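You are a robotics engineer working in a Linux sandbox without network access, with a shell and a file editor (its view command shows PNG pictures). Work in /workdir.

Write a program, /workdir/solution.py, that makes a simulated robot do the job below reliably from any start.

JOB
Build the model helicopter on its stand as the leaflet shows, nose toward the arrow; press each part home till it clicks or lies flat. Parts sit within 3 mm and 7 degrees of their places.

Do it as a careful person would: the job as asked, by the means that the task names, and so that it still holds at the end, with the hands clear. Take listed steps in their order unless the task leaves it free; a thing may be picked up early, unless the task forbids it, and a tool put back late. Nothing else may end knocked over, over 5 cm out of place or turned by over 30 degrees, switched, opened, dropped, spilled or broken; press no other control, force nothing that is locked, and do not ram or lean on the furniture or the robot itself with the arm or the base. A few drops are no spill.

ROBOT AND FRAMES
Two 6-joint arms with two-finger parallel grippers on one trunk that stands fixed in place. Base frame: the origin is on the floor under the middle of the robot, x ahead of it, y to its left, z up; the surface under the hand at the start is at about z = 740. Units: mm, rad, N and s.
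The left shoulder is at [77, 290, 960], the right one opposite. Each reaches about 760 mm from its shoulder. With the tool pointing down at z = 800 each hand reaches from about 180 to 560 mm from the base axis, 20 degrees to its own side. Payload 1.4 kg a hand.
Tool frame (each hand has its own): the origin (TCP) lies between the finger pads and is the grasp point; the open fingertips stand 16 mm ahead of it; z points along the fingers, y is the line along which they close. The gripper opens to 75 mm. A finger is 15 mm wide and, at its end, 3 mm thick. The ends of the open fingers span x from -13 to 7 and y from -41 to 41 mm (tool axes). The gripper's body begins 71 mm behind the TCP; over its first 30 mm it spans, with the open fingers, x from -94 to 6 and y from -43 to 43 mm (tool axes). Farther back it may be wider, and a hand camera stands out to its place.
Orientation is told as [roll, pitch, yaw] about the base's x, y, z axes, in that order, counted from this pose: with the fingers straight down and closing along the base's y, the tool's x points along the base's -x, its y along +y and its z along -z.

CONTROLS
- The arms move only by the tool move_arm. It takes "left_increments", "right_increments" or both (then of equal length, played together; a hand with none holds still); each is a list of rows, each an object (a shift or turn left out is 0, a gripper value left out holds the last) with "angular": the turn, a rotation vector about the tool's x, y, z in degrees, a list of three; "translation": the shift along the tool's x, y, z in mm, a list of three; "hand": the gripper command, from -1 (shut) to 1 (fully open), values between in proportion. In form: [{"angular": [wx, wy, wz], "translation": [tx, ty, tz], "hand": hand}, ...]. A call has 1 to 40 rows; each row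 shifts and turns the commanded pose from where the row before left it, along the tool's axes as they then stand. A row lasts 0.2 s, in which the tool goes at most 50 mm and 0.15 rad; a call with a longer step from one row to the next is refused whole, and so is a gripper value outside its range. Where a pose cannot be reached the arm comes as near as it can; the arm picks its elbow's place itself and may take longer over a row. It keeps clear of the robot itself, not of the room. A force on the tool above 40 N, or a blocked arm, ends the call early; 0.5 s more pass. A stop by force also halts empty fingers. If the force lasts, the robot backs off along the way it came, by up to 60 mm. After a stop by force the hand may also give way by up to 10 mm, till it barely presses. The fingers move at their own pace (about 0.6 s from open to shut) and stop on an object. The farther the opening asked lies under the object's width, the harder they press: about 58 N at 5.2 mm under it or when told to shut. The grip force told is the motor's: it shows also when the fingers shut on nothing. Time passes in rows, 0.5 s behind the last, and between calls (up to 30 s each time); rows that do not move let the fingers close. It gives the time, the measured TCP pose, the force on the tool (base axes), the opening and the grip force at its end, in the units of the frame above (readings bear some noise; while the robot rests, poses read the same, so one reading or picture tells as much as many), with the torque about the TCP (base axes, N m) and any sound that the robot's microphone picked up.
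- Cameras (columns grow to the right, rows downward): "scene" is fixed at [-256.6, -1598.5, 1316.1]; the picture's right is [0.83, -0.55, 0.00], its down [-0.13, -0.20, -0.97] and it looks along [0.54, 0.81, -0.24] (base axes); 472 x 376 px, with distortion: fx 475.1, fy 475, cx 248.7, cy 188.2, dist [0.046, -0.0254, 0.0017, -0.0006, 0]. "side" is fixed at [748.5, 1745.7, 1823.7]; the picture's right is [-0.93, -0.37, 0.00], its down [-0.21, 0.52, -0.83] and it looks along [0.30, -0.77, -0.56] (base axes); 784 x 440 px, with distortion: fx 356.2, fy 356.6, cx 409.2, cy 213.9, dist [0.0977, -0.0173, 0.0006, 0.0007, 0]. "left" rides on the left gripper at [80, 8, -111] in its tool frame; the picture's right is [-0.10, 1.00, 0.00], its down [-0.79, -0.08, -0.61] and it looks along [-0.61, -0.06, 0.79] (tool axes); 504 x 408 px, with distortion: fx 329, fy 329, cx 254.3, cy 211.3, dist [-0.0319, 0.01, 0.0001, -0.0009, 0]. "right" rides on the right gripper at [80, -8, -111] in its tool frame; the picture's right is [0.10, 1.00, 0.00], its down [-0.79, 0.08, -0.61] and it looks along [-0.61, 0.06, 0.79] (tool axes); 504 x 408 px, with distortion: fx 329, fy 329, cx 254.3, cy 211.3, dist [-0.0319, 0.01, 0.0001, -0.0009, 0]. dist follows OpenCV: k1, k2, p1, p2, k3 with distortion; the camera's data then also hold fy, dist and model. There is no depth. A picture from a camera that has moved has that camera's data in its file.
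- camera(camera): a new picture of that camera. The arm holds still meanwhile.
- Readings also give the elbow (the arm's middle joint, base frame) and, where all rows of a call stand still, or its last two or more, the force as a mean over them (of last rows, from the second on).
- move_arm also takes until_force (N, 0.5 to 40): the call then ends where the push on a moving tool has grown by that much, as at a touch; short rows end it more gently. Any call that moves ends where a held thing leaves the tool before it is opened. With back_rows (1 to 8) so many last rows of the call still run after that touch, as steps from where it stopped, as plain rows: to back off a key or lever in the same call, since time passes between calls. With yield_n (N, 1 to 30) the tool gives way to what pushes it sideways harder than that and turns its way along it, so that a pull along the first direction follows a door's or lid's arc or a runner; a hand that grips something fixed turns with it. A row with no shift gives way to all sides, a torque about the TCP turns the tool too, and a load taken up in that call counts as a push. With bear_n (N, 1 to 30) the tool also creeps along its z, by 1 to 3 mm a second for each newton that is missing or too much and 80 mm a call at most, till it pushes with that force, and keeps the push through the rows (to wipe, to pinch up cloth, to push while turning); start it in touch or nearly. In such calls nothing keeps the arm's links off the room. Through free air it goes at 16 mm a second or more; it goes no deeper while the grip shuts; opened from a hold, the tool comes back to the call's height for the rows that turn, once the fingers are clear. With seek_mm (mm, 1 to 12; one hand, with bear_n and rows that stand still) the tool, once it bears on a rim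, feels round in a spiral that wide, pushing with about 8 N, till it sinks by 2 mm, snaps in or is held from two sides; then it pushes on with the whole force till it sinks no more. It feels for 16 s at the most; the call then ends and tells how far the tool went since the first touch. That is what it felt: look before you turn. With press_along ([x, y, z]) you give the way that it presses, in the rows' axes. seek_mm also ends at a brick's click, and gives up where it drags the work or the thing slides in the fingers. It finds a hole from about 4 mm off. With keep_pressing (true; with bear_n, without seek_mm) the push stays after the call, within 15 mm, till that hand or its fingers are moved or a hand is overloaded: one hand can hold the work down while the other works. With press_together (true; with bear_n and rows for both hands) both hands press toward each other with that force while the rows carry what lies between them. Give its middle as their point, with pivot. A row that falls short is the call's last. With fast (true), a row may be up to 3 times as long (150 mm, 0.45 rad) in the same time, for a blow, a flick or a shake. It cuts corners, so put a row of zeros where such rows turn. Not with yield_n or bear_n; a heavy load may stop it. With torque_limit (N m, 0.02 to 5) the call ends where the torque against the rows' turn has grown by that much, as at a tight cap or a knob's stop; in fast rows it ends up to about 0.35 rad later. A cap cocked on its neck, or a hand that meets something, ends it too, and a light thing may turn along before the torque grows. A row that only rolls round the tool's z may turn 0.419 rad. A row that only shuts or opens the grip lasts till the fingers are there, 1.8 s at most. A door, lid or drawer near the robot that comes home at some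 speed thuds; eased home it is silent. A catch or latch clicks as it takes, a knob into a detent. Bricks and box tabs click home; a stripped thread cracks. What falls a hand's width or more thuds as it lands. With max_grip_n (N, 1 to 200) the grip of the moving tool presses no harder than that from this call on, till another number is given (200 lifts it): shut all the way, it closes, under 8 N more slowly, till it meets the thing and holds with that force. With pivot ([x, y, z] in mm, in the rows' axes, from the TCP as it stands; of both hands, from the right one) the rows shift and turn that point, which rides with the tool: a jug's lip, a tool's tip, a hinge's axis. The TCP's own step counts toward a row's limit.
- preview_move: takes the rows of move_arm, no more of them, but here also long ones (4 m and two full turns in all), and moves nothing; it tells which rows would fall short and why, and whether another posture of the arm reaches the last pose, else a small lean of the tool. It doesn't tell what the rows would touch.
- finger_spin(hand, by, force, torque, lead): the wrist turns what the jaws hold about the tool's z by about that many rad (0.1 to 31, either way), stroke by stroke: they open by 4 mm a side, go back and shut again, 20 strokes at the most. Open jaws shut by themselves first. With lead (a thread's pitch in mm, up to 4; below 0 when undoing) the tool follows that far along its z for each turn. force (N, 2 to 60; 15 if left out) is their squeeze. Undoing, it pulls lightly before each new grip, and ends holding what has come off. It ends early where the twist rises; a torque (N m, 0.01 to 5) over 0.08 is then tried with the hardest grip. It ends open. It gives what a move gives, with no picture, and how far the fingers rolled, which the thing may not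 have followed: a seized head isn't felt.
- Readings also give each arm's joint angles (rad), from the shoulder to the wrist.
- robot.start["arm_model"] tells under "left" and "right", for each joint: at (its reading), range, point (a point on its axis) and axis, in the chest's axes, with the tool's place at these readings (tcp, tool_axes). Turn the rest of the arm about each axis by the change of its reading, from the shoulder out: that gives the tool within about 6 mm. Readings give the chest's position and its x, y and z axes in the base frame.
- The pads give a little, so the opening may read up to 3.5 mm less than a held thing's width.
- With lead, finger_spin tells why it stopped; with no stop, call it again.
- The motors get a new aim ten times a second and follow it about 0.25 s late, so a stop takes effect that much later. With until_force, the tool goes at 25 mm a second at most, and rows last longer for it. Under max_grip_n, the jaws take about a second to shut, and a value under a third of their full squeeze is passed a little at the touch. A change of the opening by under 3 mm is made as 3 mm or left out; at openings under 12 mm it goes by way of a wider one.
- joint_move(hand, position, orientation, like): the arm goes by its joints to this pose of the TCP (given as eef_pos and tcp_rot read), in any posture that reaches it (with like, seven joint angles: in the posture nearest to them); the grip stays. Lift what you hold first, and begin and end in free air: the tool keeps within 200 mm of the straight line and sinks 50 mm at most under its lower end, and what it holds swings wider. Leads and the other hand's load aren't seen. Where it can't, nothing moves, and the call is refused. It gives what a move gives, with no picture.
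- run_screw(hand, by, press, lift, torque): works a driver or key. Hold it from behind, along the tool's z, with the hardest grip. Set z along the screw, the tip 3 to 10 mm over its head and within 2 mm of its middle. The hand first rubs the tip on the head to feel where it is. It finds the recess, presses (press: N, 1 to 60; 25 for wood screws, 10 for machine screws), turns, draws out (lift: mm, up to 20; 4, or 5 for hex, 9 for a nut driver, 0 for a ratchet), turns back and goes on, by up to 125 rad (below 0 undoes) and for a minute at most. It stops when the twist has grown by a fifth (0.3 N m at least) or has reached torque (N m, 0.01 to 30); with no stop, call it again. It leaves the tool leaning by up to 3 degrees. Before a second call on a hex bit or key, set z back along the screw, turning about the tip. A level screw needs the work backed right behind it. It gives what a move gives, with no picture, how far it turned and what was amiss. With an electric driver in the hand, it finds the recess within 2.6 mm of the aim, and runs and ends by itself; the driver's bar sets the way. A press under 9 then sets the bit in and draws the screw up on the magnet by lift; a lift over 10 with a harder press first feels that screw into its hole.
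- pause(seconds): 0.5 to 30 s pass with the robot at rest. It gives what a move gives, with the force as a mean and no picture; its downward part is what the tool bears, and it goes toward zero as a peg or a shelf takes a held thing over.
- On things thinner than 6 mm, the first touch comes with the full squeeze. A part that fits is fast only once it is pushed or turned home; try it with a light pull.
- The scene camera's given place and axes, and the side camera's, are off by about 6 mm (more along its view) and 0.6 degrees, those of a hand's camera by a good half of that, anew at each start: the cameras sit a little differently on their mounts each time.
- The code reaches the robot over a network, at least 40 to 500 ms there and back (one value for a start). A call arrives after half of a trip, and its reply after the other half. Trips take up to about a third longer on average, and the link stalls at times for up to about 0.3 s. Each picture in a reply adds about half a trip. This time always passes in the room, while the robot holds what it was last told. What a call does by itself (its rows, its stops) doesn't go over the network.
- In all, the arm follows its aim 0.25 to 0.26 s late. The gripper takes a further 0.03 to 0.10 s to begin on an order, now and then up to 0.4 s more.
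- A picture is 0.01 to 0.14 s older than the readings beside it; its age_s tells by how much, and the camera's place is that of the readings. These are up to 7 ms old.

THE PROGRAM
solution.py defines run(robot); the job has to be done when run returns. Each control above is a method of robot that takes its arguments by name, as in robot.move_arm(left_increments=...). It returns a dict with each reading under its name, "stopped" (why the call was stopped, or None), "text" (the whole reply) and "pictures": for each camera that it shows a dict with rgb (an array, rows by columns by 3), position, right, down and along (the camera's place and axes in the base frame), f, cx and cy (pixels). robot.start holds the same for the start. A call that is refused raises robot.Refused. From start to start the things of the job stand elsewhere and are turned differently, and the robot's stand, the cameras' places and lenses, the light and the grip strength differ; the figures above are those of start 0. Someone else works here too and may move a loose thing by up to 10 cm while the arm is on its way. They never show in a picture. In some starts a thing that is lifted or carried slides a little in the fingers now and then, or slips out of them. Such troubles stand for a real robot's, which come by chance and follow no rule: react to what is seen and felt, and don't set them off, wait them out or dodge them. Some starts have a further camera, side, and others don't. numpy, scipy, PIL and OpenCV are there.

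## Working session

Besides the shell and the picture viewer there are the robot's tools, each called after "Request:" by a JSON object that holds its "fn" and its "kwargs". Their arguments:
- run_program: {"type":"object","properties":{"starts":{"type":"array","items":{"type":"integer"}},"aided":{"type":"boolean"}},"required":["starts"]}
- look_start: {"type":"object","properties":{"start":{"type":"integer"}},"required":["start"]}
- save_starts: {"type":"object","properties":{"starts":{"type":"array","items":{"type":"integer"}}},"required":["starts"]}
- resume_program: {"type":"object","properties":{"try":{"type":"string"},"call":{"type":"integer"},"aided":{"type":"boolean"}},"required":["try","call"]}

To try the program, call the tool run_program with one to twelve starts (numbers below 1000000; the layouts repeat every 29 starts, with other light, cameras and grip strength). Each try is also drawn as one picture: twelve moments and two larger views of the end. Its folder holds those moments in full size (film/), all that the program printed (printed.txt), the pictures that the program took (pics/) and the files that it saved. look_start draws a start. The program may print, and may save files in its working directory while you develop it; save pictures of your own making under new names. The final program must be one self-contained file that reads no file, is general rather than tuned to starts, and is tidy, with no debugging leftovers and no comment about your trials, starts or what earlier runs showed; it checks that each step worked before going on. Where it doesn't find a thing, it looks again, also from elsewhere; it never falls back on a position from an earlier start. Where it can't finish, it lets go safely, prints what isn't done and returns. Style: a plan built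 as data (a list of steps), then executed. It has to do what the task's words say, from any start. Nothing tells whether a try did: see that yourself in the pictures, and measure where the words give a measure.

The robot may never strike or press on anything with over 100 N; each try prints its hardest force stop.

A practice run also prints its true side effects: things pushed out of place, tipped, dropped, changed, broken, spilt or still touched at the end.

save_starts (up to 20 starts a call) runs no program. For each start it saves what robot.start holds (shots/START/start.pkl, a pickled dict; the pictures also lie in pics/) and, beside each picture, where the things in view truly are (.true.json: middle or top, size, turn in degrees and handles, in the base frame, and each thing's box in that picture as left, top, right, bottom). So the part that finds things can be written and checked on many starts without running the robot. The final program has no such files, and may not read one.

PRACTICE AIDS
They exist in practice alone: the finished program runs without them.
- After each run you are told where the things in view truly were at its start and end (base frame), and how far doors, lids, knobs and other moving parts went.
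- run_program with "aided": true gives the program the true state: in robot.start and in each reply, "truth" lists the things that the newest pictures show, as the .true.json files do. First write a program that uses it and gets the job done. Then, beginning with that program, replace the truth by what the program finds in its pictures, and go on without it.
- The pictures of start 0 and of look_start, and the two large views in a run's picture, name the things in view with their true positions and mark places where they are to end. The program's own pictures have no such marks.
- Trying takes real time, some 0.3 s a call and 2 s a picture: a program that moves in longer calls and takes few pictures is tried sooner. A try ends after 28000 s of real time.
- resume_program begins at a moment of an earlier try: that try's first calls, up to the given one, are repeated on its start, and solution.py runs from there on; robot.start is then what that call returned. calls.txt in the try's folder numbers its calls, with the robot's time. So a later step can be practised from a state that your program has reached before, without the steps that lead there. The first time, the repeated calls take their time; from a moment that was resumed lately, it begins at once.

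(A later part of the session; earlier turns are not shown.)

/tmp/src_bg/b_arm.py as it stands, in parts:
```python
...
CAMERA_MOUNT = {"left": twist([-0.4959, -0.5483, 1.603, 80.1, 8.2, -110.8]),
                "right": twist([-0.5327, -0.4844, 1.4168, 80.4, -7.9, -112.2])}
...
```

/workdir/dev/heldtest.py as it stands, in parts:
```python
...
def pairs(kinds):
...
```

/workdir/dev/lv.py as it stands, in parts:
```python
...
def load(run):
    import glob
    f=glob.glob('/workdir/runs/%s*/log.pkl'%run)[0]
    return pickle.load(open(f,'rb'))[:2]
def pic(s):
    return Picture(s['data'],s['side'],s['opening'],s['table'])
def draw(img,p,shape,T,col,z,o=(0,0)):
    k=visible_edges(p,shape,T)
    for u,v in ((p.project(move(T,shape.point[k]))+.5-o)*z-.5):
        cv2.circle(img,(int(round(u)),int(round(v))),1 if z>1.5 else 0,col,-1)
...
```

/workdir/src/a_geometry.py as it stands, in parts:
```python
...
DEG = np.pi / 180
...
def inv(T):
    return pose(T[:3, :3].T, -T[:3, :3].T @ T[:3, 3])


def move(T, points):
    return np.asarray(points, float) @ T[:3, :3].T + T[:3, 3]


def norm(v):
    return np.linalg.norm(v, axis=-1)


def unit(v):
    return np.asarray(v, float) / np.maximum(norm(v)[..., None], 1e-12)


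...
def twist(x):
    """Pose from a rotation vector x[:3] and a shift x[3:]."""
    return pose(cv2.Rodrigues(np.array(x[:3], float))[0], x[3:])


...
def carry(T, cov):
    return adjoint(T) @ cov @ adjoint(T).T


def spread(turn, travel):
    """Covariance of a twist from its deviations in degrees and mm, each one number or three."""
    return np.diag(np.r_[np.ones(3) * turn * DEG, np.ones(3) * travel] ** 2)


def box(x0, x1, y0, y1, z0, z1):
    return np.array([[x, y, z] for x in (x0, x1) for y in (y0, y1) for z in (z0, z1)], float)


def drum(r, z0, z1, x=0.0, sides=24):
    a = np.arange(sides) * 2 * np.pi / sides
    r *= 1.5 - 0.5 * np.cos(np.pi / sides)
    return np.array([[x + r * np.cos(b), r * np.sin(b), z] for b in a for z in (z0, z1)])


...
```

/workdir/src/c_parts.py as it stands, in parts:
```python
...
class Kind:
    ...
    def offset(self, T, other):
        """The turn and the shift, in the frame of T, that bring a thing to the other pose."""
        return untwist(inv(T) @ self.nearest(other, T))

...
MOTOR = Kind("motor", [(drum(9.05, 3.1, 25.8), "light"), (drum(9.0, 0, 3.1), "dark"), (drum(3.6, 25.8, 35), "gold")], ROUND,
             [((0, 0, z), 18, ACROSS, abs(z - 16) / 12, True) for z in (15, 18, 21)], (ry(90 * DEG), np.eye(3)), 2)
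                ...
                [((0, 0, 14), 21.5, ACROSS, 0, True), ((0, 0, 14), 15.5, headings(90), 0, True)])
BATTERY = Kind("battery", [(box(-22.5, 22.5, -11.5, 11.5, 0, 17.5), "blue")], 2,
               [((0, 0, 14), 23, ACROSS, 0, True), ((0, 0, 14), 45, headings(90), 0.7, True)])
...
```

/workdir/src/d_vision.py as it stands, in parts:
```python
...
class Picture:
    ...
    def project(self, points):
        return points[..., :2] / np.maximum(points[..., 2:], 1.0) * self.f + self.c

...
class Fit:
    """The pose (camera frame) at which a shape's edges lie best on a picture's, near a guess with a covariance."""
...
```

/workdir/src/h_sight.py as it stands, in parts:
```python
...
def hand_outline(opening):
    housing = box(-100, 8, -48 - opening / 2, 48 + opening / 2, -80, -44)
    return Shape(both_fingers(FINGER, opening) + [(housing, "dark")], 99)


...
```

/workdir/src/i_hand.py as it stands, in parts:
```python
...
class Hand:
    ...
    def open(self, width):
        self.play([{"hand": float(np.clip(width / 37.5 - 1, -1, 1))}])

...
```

```bash
cd /workdir && ls runs/020_start0 runs/020_start0/film | head -40; cat dev/pr.sh; sed -n 1,400p runs/020_start0/printed.txt | cut -c1-170 | grep -v "   leg\| leg " | tail -150
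```

```text
runs/020_start0:
calls.txt
film
film.png
log.pkl
pics
printed.txt
solution.py

runs/020_start0/film:
00_0s.png
01_25s.png
02_67s.png
03_94s.png
04_157s.png
05_198s.png
06_285s.png
07_355s.png
08_437s.png
09_541s.png
10_750s.png
11_861s.png
#!/bin/bash
# dev/pr.sh RUN [pattern-from] : compact print
f=$(ls -d /workdir/runs/$1*|head -1)/printed.txt
grep -v -e " find .*" $f | sed -e 's/  */ /g' -e 's/\[ /[/g' -e 's/-0\. /0 /g' -e 's/\([0-9]\)\. /\1 /g' -e 's/\([0-9]\)\.\]/\1]/g' | cut -c1-170
  417 shut [0.2 0.5 0.1] width 21.3 21.5 [0.3 0.3 0.1]
  417 grip [ 0.1 -0.1  0.   1.5  0.   0.5] q 0.75 78
  419 CHECK 216
  419 receiver r+0w21
  430 in hand [-0.   0.5 -0. ] [-0.2 -0.   0.1] q 0.9
  430    locate frame [ 0.2  0.1  0.7 -1.  -1.4  0.3] q 0.88 367
  435 above [-0.  -0.   0.1] [-0.2 -0.1  9.6] h 9.65 F [1.1 0.8 0. ]
  437 land [ 0.6 -0.2  0.1] [-2.7 -0.6  3.6] h 3.97 F [0.3 0.3 1.5]
  438 land [ 0.7 -0.2  0.2] [-2.8 -0.1  3.2] h 4.4 F [1.  1.  4.8]
  463 in hand [ 0.  0. -0.] [-0.  0.  0.] q 0.91
  463    locate frame [ 0.1  0.   0.6 -0.1 -0.8 -0.1] q 0.88 397
  468 above [-0.  -0.1 -0.2] [0.3 0.2 9.7] h 9.7 F [-1.4 -0.9  0.1]
  470 land [ 0.5  0.1 -0.3] [-2.  -0.5  3.7] h 4.13 F [0.7 0.8 1.8]
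  478 press 6 [ 0.4  0.1 -0.1] [ 0.9 -1.4 -1.8] h -0.12 F [-1.7  0.   6.6]
  480 press 10 [ 0.5  0.1 -0.3] [ 0.3 -1.2 -2.6] h -0.01 F [-1.9  0.5 10.2]
  482 press 14 [ 0.5  0.1 -0.1] [-0.2 -1.  -3.5] h -0.05 F [-0.9  0.6 14. ]
  484    > heard: snap
  484 press 18 [0.7 0.2 0.2] [-0.5 -0.6 -5.6] h -1.22 F [-1.7  1.4 17.6]
  486 relaxed [0.5 0.3 0.3] [ 0.3 -0.6 -0.8] h -0.77 F [-0.7 -0.3  0.2]
  490    locate frame [ 0.2 -0.   0.5  0.7 -0.4 -0.3] q 0.81 532
  490    locate receiver [0.1 0.3 1.1 1.7 0.3 1.5] q 0.77 81
  490 RESULT receiver [-0.2  0.4  0.6  1.   0.2  1.7]
  490 CHECK 257
  490 battery l+0w23 l+0w23
  511 down [-1.7 -0.5 -0.3] None [-0.3  0.1  0.9]
  513 shut [ 1.2 -0.4  1.3] width 23.2 23 [-0.1 -0.1  0.5]
  513 grip [ 0.2 -0.1  0.1 -0.5 -0.   1.1] q 0.78 80
  515 CHECK 267
  515 battery l+0w23
  521 slid
  521 in hand [-0.3  7.  -0.4] [-2.5  0.1  2.6] q 0.85
  521 CHECK 270
  521 battery l+7w23
  525 in hand [-0.1 -0.1  0.1] [-0.1  0.   0.2] q 0.79
  525    locate frame [-0.1 -0.2  0.8 -1.6  0.7  0.2] q 0.76 332
  529 above [ 0.1 -0.3  0.2] [ 0.9 -0.7 11.1] h 11.24 F [ 0.3 -0.5  0.4]
  531 land [ 0.4 -0.4  0.1] [ 0.4 -0.9 10. ] h 10.88 F [ 2.  -1.5  3.7]
  535 slide [-0.1  0.3  0.7] [-0.4  1.9  5.3] h 5.65 F [-1.4  0.5  1.5]
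  537 press 6 [-0.1  0.5  0.5] [-1.2  1.4  4.3] h 5.87 F [ 0.3 -0.3  6.3]
  539 press 10 [0.  0.5 0.5] [-1.2  2.1  3.6] h 6.23 F [ 0.9 -0.9 10.5]
  541 press 14 [-0.1  0.6  0.5] [-1.2  2.7  2.4] h 5.74 F [-0.7 -0.3 13.3]
  543 press 18 [0.1 0.5 0.4] [-1.   1.4 -1.1] h 3.31 F [-1.4  0.4 17.6]
  545 press 23 [-0.2  0.5  0.4] [-1.5  1.4 -2.3] h 3.42 F [-1.   0.2 22.9]
  547 press 28 [-0.6  0.6  0.3] [-3.4  2.6 -4.5] h 2.32 F [-0.6  0.4 27.3]
  551 relaxed [0.3 0.2 0.5] [0.  1.5 1.6] h 1.75 F [-1.1  0.3  0.6]
  554    locate frame [-0.  -0.2  0.6 -0.3  0.2  0.6] q 0.7 456
  554    locate battery [-0.3  1.   1.3 -4.8 -0.4  5.1] q 0.86 111
  554 RESULT battery [-0.3  1.2  0.6 -4.4  0.2  4.7]
  554 CHECK 291
  554 main shaft r+50w5 r-54w5
  574 down [ 0.9  0.4 -1.8] None [-1.   0.6  1. ]
  578 shut [ 1.4 -1.3  1. ] width 4.9 5.4 [-0.2  0.3  0.3]
  578 grip [-0.2  0.2  0.   1.9  0.1 -0.7] q 0.62 86
  580 CHECK 302
  580 main shaft r-55w4
  590 in hand [ 0.1  0.4 -0. ] [-0.5  0.1 -0.2] q 0.57
  590    locate frame [ 0.2 -0.   0.7  0.6 -0.7 -0.1] q 0.81 290
  594 above [-0.2 -0.2  0.2] [-0.6  0.5 24.4] h 24.51 F [0.2 0.4 0.3]
  598 land [ 0.1 -1.   0.3] [-1.3  0.9 15.1] h 15.27 F [1.7 0.4 0.9]
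  600 slide [-0.1 -0.4  0. ] [0.3 0.5 0.2] h 0.34 F [-0.9 -1.6  0.6]
  603 press 6 [-0.1 -0.5  0.1] [-0.8  1.5 -2.6] h -1.1 F [-0.3  0.2  6. ]
  605 press 10 [ 0.1 -0.7  0.3] [-1.1  0.7 -4.3] h -1.94 F [-0.4 -1.1  9.6]
  608 press 14 [ 0.5 -0.8  0.3] [-1.8 -0.1 -6.1] h -2.65 F [ 0.2 -0.3 13.8]
  610    > heard: snap
  610 press 18 [ 0.5 -1.   0.4] [-3.2  1.2 -8.6] h -4.28 F [ 1.5  0.7 17.4]
  614 relaxed [-0.   0.   0.2] [ 0.3  0.6 -1.4] h -1.25 F [-0.6 -2.1  0.5]
  618    locate frame [ 0.1  0.   0.7  1.  -0.4  0.2] q 0.78 340
  618    locate main shaft [ 0.3 -0.7 -0.5  1.6 -0.8  0.5] q 0.65 184
  618 RESULT main shaft [ 0.2 -0.7  0.   0.7 -0.4  0.3]
  618 CHECK 320
  618 canopy l+14w46 l+14w46
  638 down [-1.4  0.  -2.4] None [-0.1  0.3  0.9]
  640 shut [1.2 0.4 0.6] width 46.0 46.4 [-1.4 -0.2 -0. ]
  640 grip [ 0.   0.3  0.5  1.5 -0.   0.7] q 0.78 204
  642 CHECK 330
  642 canopy l+14w46
  651 in hand [ 0.  -0.3  0. ] [-0.   0.   0.1] q 0.83
  651    locate frame [ 0.   0.   0.6  0.3 -0.5  0.2] q 0.82 44
  655 above [-0.1 -0.   0.2] [-0.4 -0.4 20.8] h 20.89 F [ 1.5 -0.5  0.3]
  657 land [-1.6  0.9  0.2] [-5.8  3.   7.9] h 7.97 F [-1.3  0.6  0.5]
  659 slide [ 0.  -0.1  0.2] [ 0.3 -0.1  2.3] h 2.73 F [-1.2  0.5  1.6]
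  661 press 6 [ 0.1 -0.   0.2] [-0.6 -0.2  1.3] h 2.94 F [-0.7  0.3  6.4]
  663 press 10 [-0.1 -0.1  0.3] [-0.8 -0.7  0.4] h 3.1 F [-0.1  0.5 10.7]
  665 press 14 [-0.2 -0.1  0.4] [-0.7  0.4 -0.1] h 3.15 F [-1.6  0.5 12.9]
  667    > heard: snap
  667 press 18 [-0.3  0.   0.2] [-1.7  0.5 -2. ] h 2.59 F [-0.6  0.5 18.2]
  670 relaxed [-0.3 -0.1  0.4] [-1.  -0.9  0.9] h 1.11 F [-1.2  1.1  0.8]
  674    locate frame [-0.   0.   0.5  0.6 -0.9  0.3] q 0.67 31
  674    locate canopy [ 0.3 -0.5  1.1  1.  -1.4  1.1] q 0.82 277
  674 RESULT canopy [ 0.3 -0.6  0.7  0.4  0.1  0.8]
  674 CHECK 348
  674 tail boom r+35/t-34w5 r+57/t55w5 r+10w15 r+10w15
  694 down [-0.9 -0.  -1.7] None [-0.5 -0.4  0.6]
  699 shut [-1.2 -0.3 -0.6] width 4.6 5.3 [ 0.1 -0.2 -0.1]
  699 grip [ 0.2  0.  -0.1  0.9  0.1  0.3] q 0.7 293
  701 CHECK 359
  701 tail boom r+57/t54w4 r+10w15 r+10w15
  710 in hand [ 0.1  0.1 -0. ] [0.  0.2 0.2] q 0.73
  715 set down [-1.8 -0.4 -0.9] None [ 0.6 -0.  -0.6]
  717 not there
  717 find tail boom 0.59 0.17 [ 448.5 -272.7  748.8]
  717 CHECK 367
  717 tail boom r+34/t-34w5 r+56/t55w5 r+10w15 r+10w15
  736 down [-0.7  0.1 -1.3] None [-0.2 -0.1  0.6]
  739 shut [0.3 1.3 0. ] width 4.9 5.3 [-0.3  0.3  0.7]
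  739 grip [ 0.5  0.2 -0.3  0.5  0.1 -0.3] q 0.68 296
  741 CHECK 378
  741 tail boom r+55/t54w4 r+10w15 r+10w15
  750 in hand [0.1 0.1 0.1] [0.1 0.2 0.2] q 0.78
  755 set down [-3.5 -1.2  0.1] None [-0.6 -0.1  1.5]
  757 not there
  757 find tail boom 0.62 0.19 [ 451.  -270.6  748.8]
  757 CHECK 386
  757 tail boom r+35/t-34w5 r+57/t55w5 r+10w15 r+10w15
  768 not there
  768 find tail boom 0.65 0.16 [ 403.5 -331.7  748.8]
  768 CHECK 389
  768 tail boom r+35/t-34w5 r+57/t55w5 r+10w15 r+10w15
  771 CHECK 391
  771 tail boom r+35/t-34w5 r+57/t55w5 r+10w15 r+10w15
  773 not there
  773 find tail boom 0.66 0.17 [ 403.8 -335.   748.8]
  773 CHECK 393
  773 tail boom r+35/t-34w5 r+57/t55w5 r+10w15 r+10w15
  776 CHECK 395
  776 tail boom r+35/t-34w5 r+57/t55w5 r+10w15 r+10w15
  779 not there
  779 find tail boom 0.35 0.12 0.14 [ 353.7 -355.3  748.8]
  779 CHECK 397
  779 tail boom r+39/t34w5 r+39/t34w5 l-34/t-34w5 l+55/t55w5 r+10w15 r+10w15
  786 not there
  786 find tail boom 0.07 0.07 0.07 0.05 0.06 0.03 0.04 [ 354.9 -440.1  748.8]
  786 CHECK 399
  816 find tail boom 0.02 0.02 0.02 0.03 0.04 0.03 0.03 [348.2 215.8 748.8]
  838    > right hand out of reach, approached as far as the arm can: row 12 (row 12: the arm would meet the robot's body; short by 5.0 mm and 0.017 rad)
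  839    > right hand out of reach, approached as far as the arm can: row 1 (row 1: the arm would meet the robot's body; short by 10.0 mm and 0.035 rad)
  839 route cost 2.4
  840    > right hand out of reach, approached as far as the arm can: row 2 (row 2: the arm would meet the robot's body; short by 20.0 mm and 0.087 rad)
  841    > right hand out of reach, approached as far as the arm can: row 1 (row 1: the arm would meet the robot's body; short by 12.0 mm and 0.017 rad)
  842    > right hand out of reach, approached as far as the arm can: row 2 (row 2: the arm would meet the robot's body; short by 12.0 mm and 0.035 rad)
  843    > right hand out of reach, approached as far as the arm can: row 1 (row 1: the arm would meet the robot's body; short by 9.0 mm and 0.035 rad)
  844    > right hand out of reach, approached as far as the arm can: row 3 (row 3: the arm would meet the other arm; short by 7.0 mm and 0.017 rad)
  852 moving
  854    > right hand out of reach, approached as far as the arm can: row 4 (row 4: joint 4 at its end (1 is at the shoulder); short by 9.0 mm and 0.017 rad)
  856    > right hand out of reach, approached as far as the arm can: row 4 (row 4: joint 4 at its end (1 is at the shoulder); short by 11.0 mm and 0.0 rad)
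  857    > right hand out of reach, approached as far as the arm can: row 2 (row 2: joint 4 at its end (1 is at the shoulder); short by 17.0 mm and 0.017 rad)
  860    > right hand out of reach, approached as far as the arm can: row 16 (row 16: joint 4 at its end (1 is at the shoulder); short by 12.0 mm and 0.017 rad)
  860 find tail boom 0.15 0.15 0.10 0.11 0.08 0.03 0.02 [ 296.5 -394.   748.8]
Not done: the tail boom is nowhere to be seen
  860 cpu 111.97
```

View /workdir/runs/020_start0/film.png

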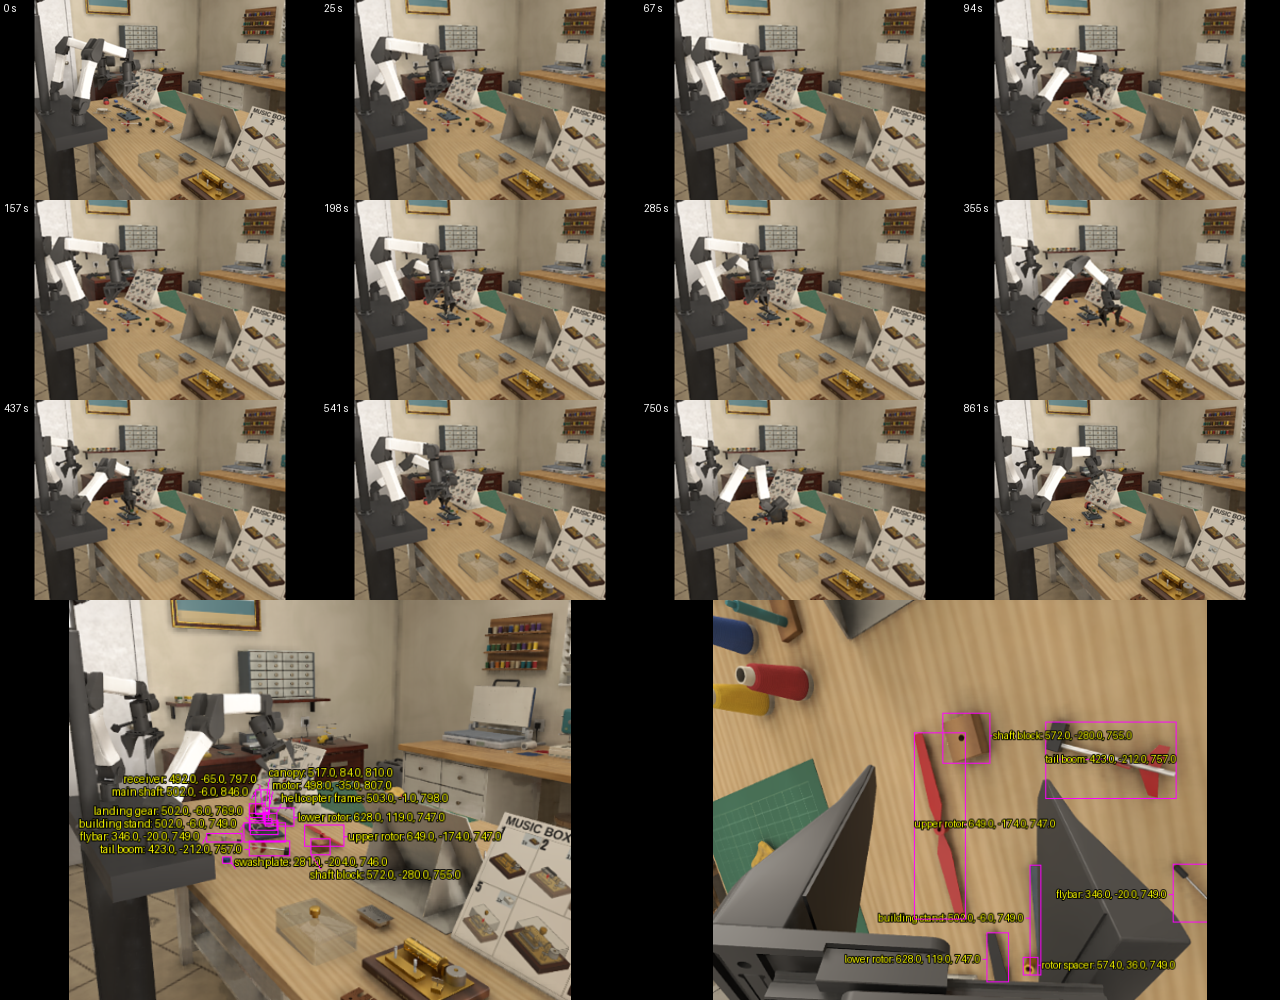

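```bash
cd /workdir && cp -r src old/src_021 && python - <<'E'
import re
s=open('src/a_geometry.py').read()
s=s.replace('''def drum(r, z0''','''def rounded(corners, r):
    """A box with its edges rounded off."""
    outward = np.sign(corners - corners.mean(0))
    ways = unit([way for way in product(range(4), repeat=3) if sum(way) == 3])
    return (corners[:, None] + r * outward[:, None] * (ways - 1)).reshape(-1, 3)


def drum(r, z0''',1)
open('src/a_geometry.py','w').write(s)
s=open('src/c_parts.py').read()
s=s.replace('(box(-22.5, 22.5, -11.5, 11.5, 0, 17.5), "blue")','(rounded(box(-23, 23, -12, 12, 0, 18), 2), "blue")')
open('src/c_parts.py','w').write(s)
E
cat > dev/slidetest.py <<'E'
import sys
sys.path.insert(0,'/workdir/dev')
from heldtest import *
from collections import defaultdict
R=defaultdict(list);rng=np.random.default_rng(0)
for run,tag,n,k,s,A in pairs(sys.argv[1:]):
    p=pic(s);M=CAMERA_MOUNT[p.side];scr=[(hand_outline(round(p.opening)),inv(M),0.7)]
    if tag=='grip':
        f=Fit(p,k.shape,A,carry(inv(M@A),spread([.4,.8,.4],[.5,.2,.5])),scr);q0=f.quality;A0=f.T;continue
    out=[]
    for x in ([0]*6,[0,0,0,0,0,3],[0,0,0,3,0,0],[0,7*DEG,0,0,0,0],[0,-5*DEG,0,1,0,-3]):
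        B=inv(M)@twist(x)@M@A0;grip=inv(M@B)
        t,b=(Fit(p,k.shape,B,carry(grip,c),scr) for c in (spread([.4,.8,.4],[.5,.2,.5]),spread([1.5,8,3],[3,.3,3])))
        d=move(M@b.T,k.shape.middle)-move(M@A0,k.shape.middle);r=(M@A0)[:3,:3]@k.offset(A0,b.T)[:3]/DEG
        out.append('%.2f/%.2f r%+3.0f d%.1f'%(t.quality,b.quality,r[1],norm(d)))
    print(run[1:3]+'/'+run[9:],n,k.name[:6],'%.2f'%q0,' | '.join(out))
E
OMP_NUM_THREADS=1 python dev/slidetest.py | sort -k3,3 | awk 'NR%2==0 || /batt/' | head -70
```

```text
20/0 54 batter 0.90 0.95/0.96 r +2 d1.1 | 0.75/0.96 r +2 d0.7 | 0.76/0.96 r +2 d1.3 | 0.81/0.96 r +3 d1.1 | 0.78/0.96 r +2 d1.4
20/0 55 batter 0.90 0.94/0.95 r +2 d1.1 | 0.72/0.95 r +2 d0.8 | 0.79/0.95 r +2 d1.3 | 0.87/0.95 r +2 d1.2 | 0.80/0.95 r +2 d1.5
20/2 53 batter 0.85 0.88/0.87 r +2 d1.5 | 0.50/0.88 r +2 d1.2 | 0.69/0.87 r +2 d1.8 | 0.77/0.87 r +2 d1.6 | 0.75/0.87 r +2 d1.8
20/2 54 batter 0.85 0.88/0.88 r -1 d1.3 | 0.85/0.88 r -1 d1.7 | 0.49/0.88 r -1 d1.1 | 0.55/0.88 r -0 d1.1 | 0.57/0.88 r -1 d0.8
20/2 55 batter 0.85 0.85/0.87 r +1 d1.3 | 0.50/0.87 r +1 d0.9 | 0.78/0.87 r +1 d1.5 | 0.77/0.87 r +1 d1.3 | 0.68/0.86 r +1 d1.6
20/0 65 canopy 0.80 0.83/0.83 r -0 d0.3 | 0.68/0.82 r -0 d0.1 | 0.81/0.83 r -0 d0.4 | 0.55/0.83 r -0 d0.3 | 0.72/0.84 r -0 d0.2
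16/0 35 frame 0.77 0.77/0.77 r -0 d0.4 | 0.69/0.77 r -0 d0.3 | 0.40/0.76 r -0 d0.5 | 0.51/0.77 r -0 d0.3 | 0.68/0.77 r -0 d0.6
16/2 33 frame 0.65 0.58/0.60 r -1 d0.2 | 0.55/0.58 r -1 d0.2 | 0.43/0.59 r -1 d0.2 | 0.41/0.59 r -1 d0.2 | 0.52/0.60 r -1 d0.3
16/2 35 frame 0.65 0.61/0.61 r -1 d0.2 | 0.57/0.61 r -1 d0.2 | 0.44/0.61 r -1 d0.2 | 0.48/0.62 r -1 d0.2 | 0.52/0.61 r -1 d0.2
17/0 32 frame 0.76 0.74/0.77 r +0 d1.1 | 0.67/0.77 r +0 d0.9 | 0.56/0.76 r -0 d1.2 | 0.47/0.76 r +0 d1.0 | 0.68/0.77 r +0 d1.3
17/2 31 frame 0.66 0.62/0.62 r -1 d0.3 | 0.57/0.61 r -1 d0.4 | 0.42/0.62 r -1 d0.2 | 0.52/0.61 r -1 d0.3 | 0.51/0.61 r -1 d0.2
20/0 31 frame 0.78 0.79/0.81 r -0 d0.7 | 0.76/0.81 r -0 d0.5 | 0.79/0.81 r -0 d0.8 | 0.45/0.81 r -0 d0.7 | 0.72/0.81 r -0 d0.9
16/0 26 landin 0.77 0.77/0.77 r -0 d0.1 | 0.78/0.77 r -0 d0.1 | 0.76/0.77 r -0 d0.2 | 0.78/0.77 r -0 d0.1 | 0.77/0.78 r -0 d0.3
16/0 28 landin 0.77 0.80/0.79 r -0 d0.3 | 0.77/0.79 r -1 d0.3 | 0.76/0.80 r -1 d0.5 | 0.73/0.80 r -1 d0.4 | 0.79/0.80 r -1 d0.5
16/2 27 landin 0.69 0.73/0.72 r -0 d0.6 | 0.74/0.72 r -0 d0.5 | 0.50/0.72 r -1 d0.7 | 0.68/0.72 r -0 d0.6 | 0.67/0.72 r -1 d0.8
17/0 26 landin 0.77 0.76/0.76 r -0 d0.5 | 0.77/0.76 r -0 d0.3 | 0.57/0.76 r -0 d0.5 | 0.76/0.76 r -0 d0.5 | 0.77/0.76 r -0 d0.6
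17/2 26 landin 0.70 0.77/0.77 r -0 d0.4 | 0.79/0.77 r -0 d0.2 | 0.55/0.77 r -0 d0.5 | 0.75/0.77 r -0 d0.4 | 0.72/0.77 r -0 d0.6
20/0 26 landin 0.77 0.75/0.76 r -0 d0.3 | 0.77/0.76 r -0 d0.1 | 0.77/0.76 r -0 d0.3 | 0.76/0.75 r -0 d0.2 | 0.76/0.76 r -0 d0.4
20/2 27 landin 0.69 0.79/0.79 r -1 d0.3 | 0.81/0.79 r -1 d0.2 | 0.55/0.79 r -1 d0.4 | 0.75/0.79 r -1 d0.3 | 0.74/0.79 r -1 d0.5
16/0 42 motor 0.37 0.74/0.88 r +8 d1.2 | 0.47/0.88 r +7 d1.9 | 0.52/0.88 r +8 d0.6 | 0.78/0.87 r +8 d1.2 | 0.72/0.88 r +8 d0.5
16/0 44 motor 0.37 0.74/0.86 r +8 d1.5 | 0.47/0.85 r +8 d2.3 | 0.51/0.84 r +8 d0.7 | 0.72/0.85 r +8 d1.6 | 0.72/0.85 r +7 d0.6
16/0 52 motor 0.72 0.81/0.83 r -1 d1.2 | 0.81/0.79 r -1 d2.3 | 0.73/0.83 r -1 d0.5 | 0.64/0.76 r+15 d2.4 | 0.51/0.68 r-14 d4.6
16/2 40 motor 0.56 0.82/0.82 r +8 d2.4 | 0.84/0.70 r -3 d1.0 | 0.81/0.78 r +7 d2.0 | 0.77/0.79 r +9 d2.3 | 0.72/0.81 r -1 d0.6
16/2 42 motor 0.56 0.88/0.82 r +8 d2.3 | 0.86/0.87 r -2 d1.0 | 0.86/0.80 r +7 d1.9 | 0.80/0.84 r +8 d2.1 | 0.72/0.86 r -1 d0.8
17/0 38 motor 0.40 0.54/0.86 r +8 d2.1 | 0.52/0.86 r +7 d2.9 | 0.50/0.86 r +8 d1.0 | 0.75/0.87 r +8 d2.1 | 0.63/0.84 r +8 d1.1
17/2 36 motor 0.59 0.78/0.80 r +8 d1.7 | 0.71/0.83 r +7 d2.2 | 0.77/0.81 r +8 d1.5 | 0.70/0.80 r +8 d1.5 | 0.68/0.83 r -3 d1.7
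17/2 38 motor 0.59 0.76/0.80 r +8 d1.8 | 0.76/0.79 r +8 d2.2 | 0.76/0.81 r +8 d1.6 | 0.79/0.78 r +9 d1.6 | 0.65/0.78 r +8 d1.8
17/2 43 motor 0.78 0.74/0.77 r +3 d1.7 | 0.63/0.78 r +6 d1.5 | 0.54/0.78 r +2 d2.0 | 0.76/0.78 r +6 d2.2 | 0.66/0.77 r +2 d2.3
20/0 36 motor 0.29 0.51/0.84 r +7 d0.9 | 0.50/0.87 r +7 d1.6 | 0.50/0.87 r +8 d0.7 | 0.84/0.86 r +8 d1.0 | 0.65/0.85 r +7 d0.6
20/0 38 motor 0.29 0.53/0.88 r +7 d1.3 | 0.50/0.85 r +7 d1.9 | 0.51/0.85 r +8 d0.6 | 0.74/0.87 r +7 d1.3 | 0.72/0.87 r +7 d0.6
20/2 37 motor 0.55 0.73/0.78 r +7 d1.9 | 0.56/0.81 r +7 d2.3 | 0.76/0.83 r +7 d1.5 | 0.82/0.80 r +8 d1.7 | 0.68/0.83 r +7 d1.6
17/2 48 receiv 0.71 0.57/0.63 r -0 d2.9 | 0.63/0.64 r -0 d4.0 | 0.52/0.63 r -0 d1.9 | 0.48/0.59 r +8 d0.7 | 0.53/0.64 r -0 d1.1
17/2 50 receiv 0.71 0.52/0.48 r -0 d3.2 | 0.52/0.48 r -1 d2.1 | 0.37/0.50 r -0 d3.6 | 0.42/0.48 r +0 d3.2 | 0.38/0.50 r -0 d4.7
20/0 49 receiv 0.74 0.89/0.88 r +2 d0.5 | 0.81/0.88 r +2 d0.4 | 0.44/0.89 r +2 d1.0 | 0.71/0.88 r +2 d0.4 | 0.71/0.90 r +2 d1.4
20/2 48 receiv 0.75 0.60/0.61 r +1 d0.5 | 0.61/0.63 r +0 d2.3 | 0.52/0.63 r +0 d0.2 | 0.51/0.63 r +0 d1.1 | 0.58/0.59 r +1 d0.7
20/0 74 tail b 0.68 0.75/0.76 r -0 d0.5 | 0.71/0.75 r -0 d0.5 | 0.74/0.76 r -0 d0.6 | 0.56/0.74 r -0 d0.1 | 0.64/0.74 r -0 d0.6
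```

```bash
cd /workdir && OMP_NUM_THREADS=1 python dev/lv.py 020_start0 list | sed -n 34,48p; cat > dev/t1.py <<'E'
import sys
sys.path.insert(0,'/workdir/dev')
from lv import *
tiles=[]
for run,ns in (('020_start0',(35,36)),('020_start2',(36,37))):
  S,E=load(run)
  row=[]
  for n in ns:
    p=pic(S[n]);ev=[e for e in E if e[1]==n and e[0] in('grip','held')][0];T=ev[3][0][0]
    c=p.project(move(T,MOTOR.shape.middle));z=6;o=np.round(c-35).astype(int)
    img=(255*(np.clip(S[n]['data']['rgb'] if 0 else p.rgb,0,255)/255)**.7).astype(np.uint8)[o[1]:o[1]+70,o[0]:o[0]+70]
    img=cv2.resize(img,None,fx=z,fy=z,interpolation=cv2.INTER_CUBIC);a=img.copy();draw(a,p,MOTOR.shape,T,(0,255,0),z,o)
    row+=[img,a] if n==ns[0] else [a]
  tiles.append(np.hstack(row))
cv2.imwrite('v/a.png',np.vstack(tiles)[...,::-1])
E
python dev/t1.py
```

```text
33 245 l locate:landing gear:0.86 locate:frame:0.79
34 251 l measure:motor:0.67
35 259 l grip:motor:0.58
36 270 l held:motor:0.89
37 273 l held:motor:0.87 locate:frame:0.82
38 304 l held:motor:0.85 locate:frame:0.82
39 337 l 
40 341 l locate:frame:0.82 locate:motor:0.84
41 355 r measure:motor:0.64
42 360 r grip:motor:0.72
43 370 r held:motor:0.81 locate:frame:0.72
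44 396 r 
45 401 r locate:frame:0.75 locate:motor:0.80
46 407 r measure:receiver:0.89
47 417 r grip:receiver:0.75
```

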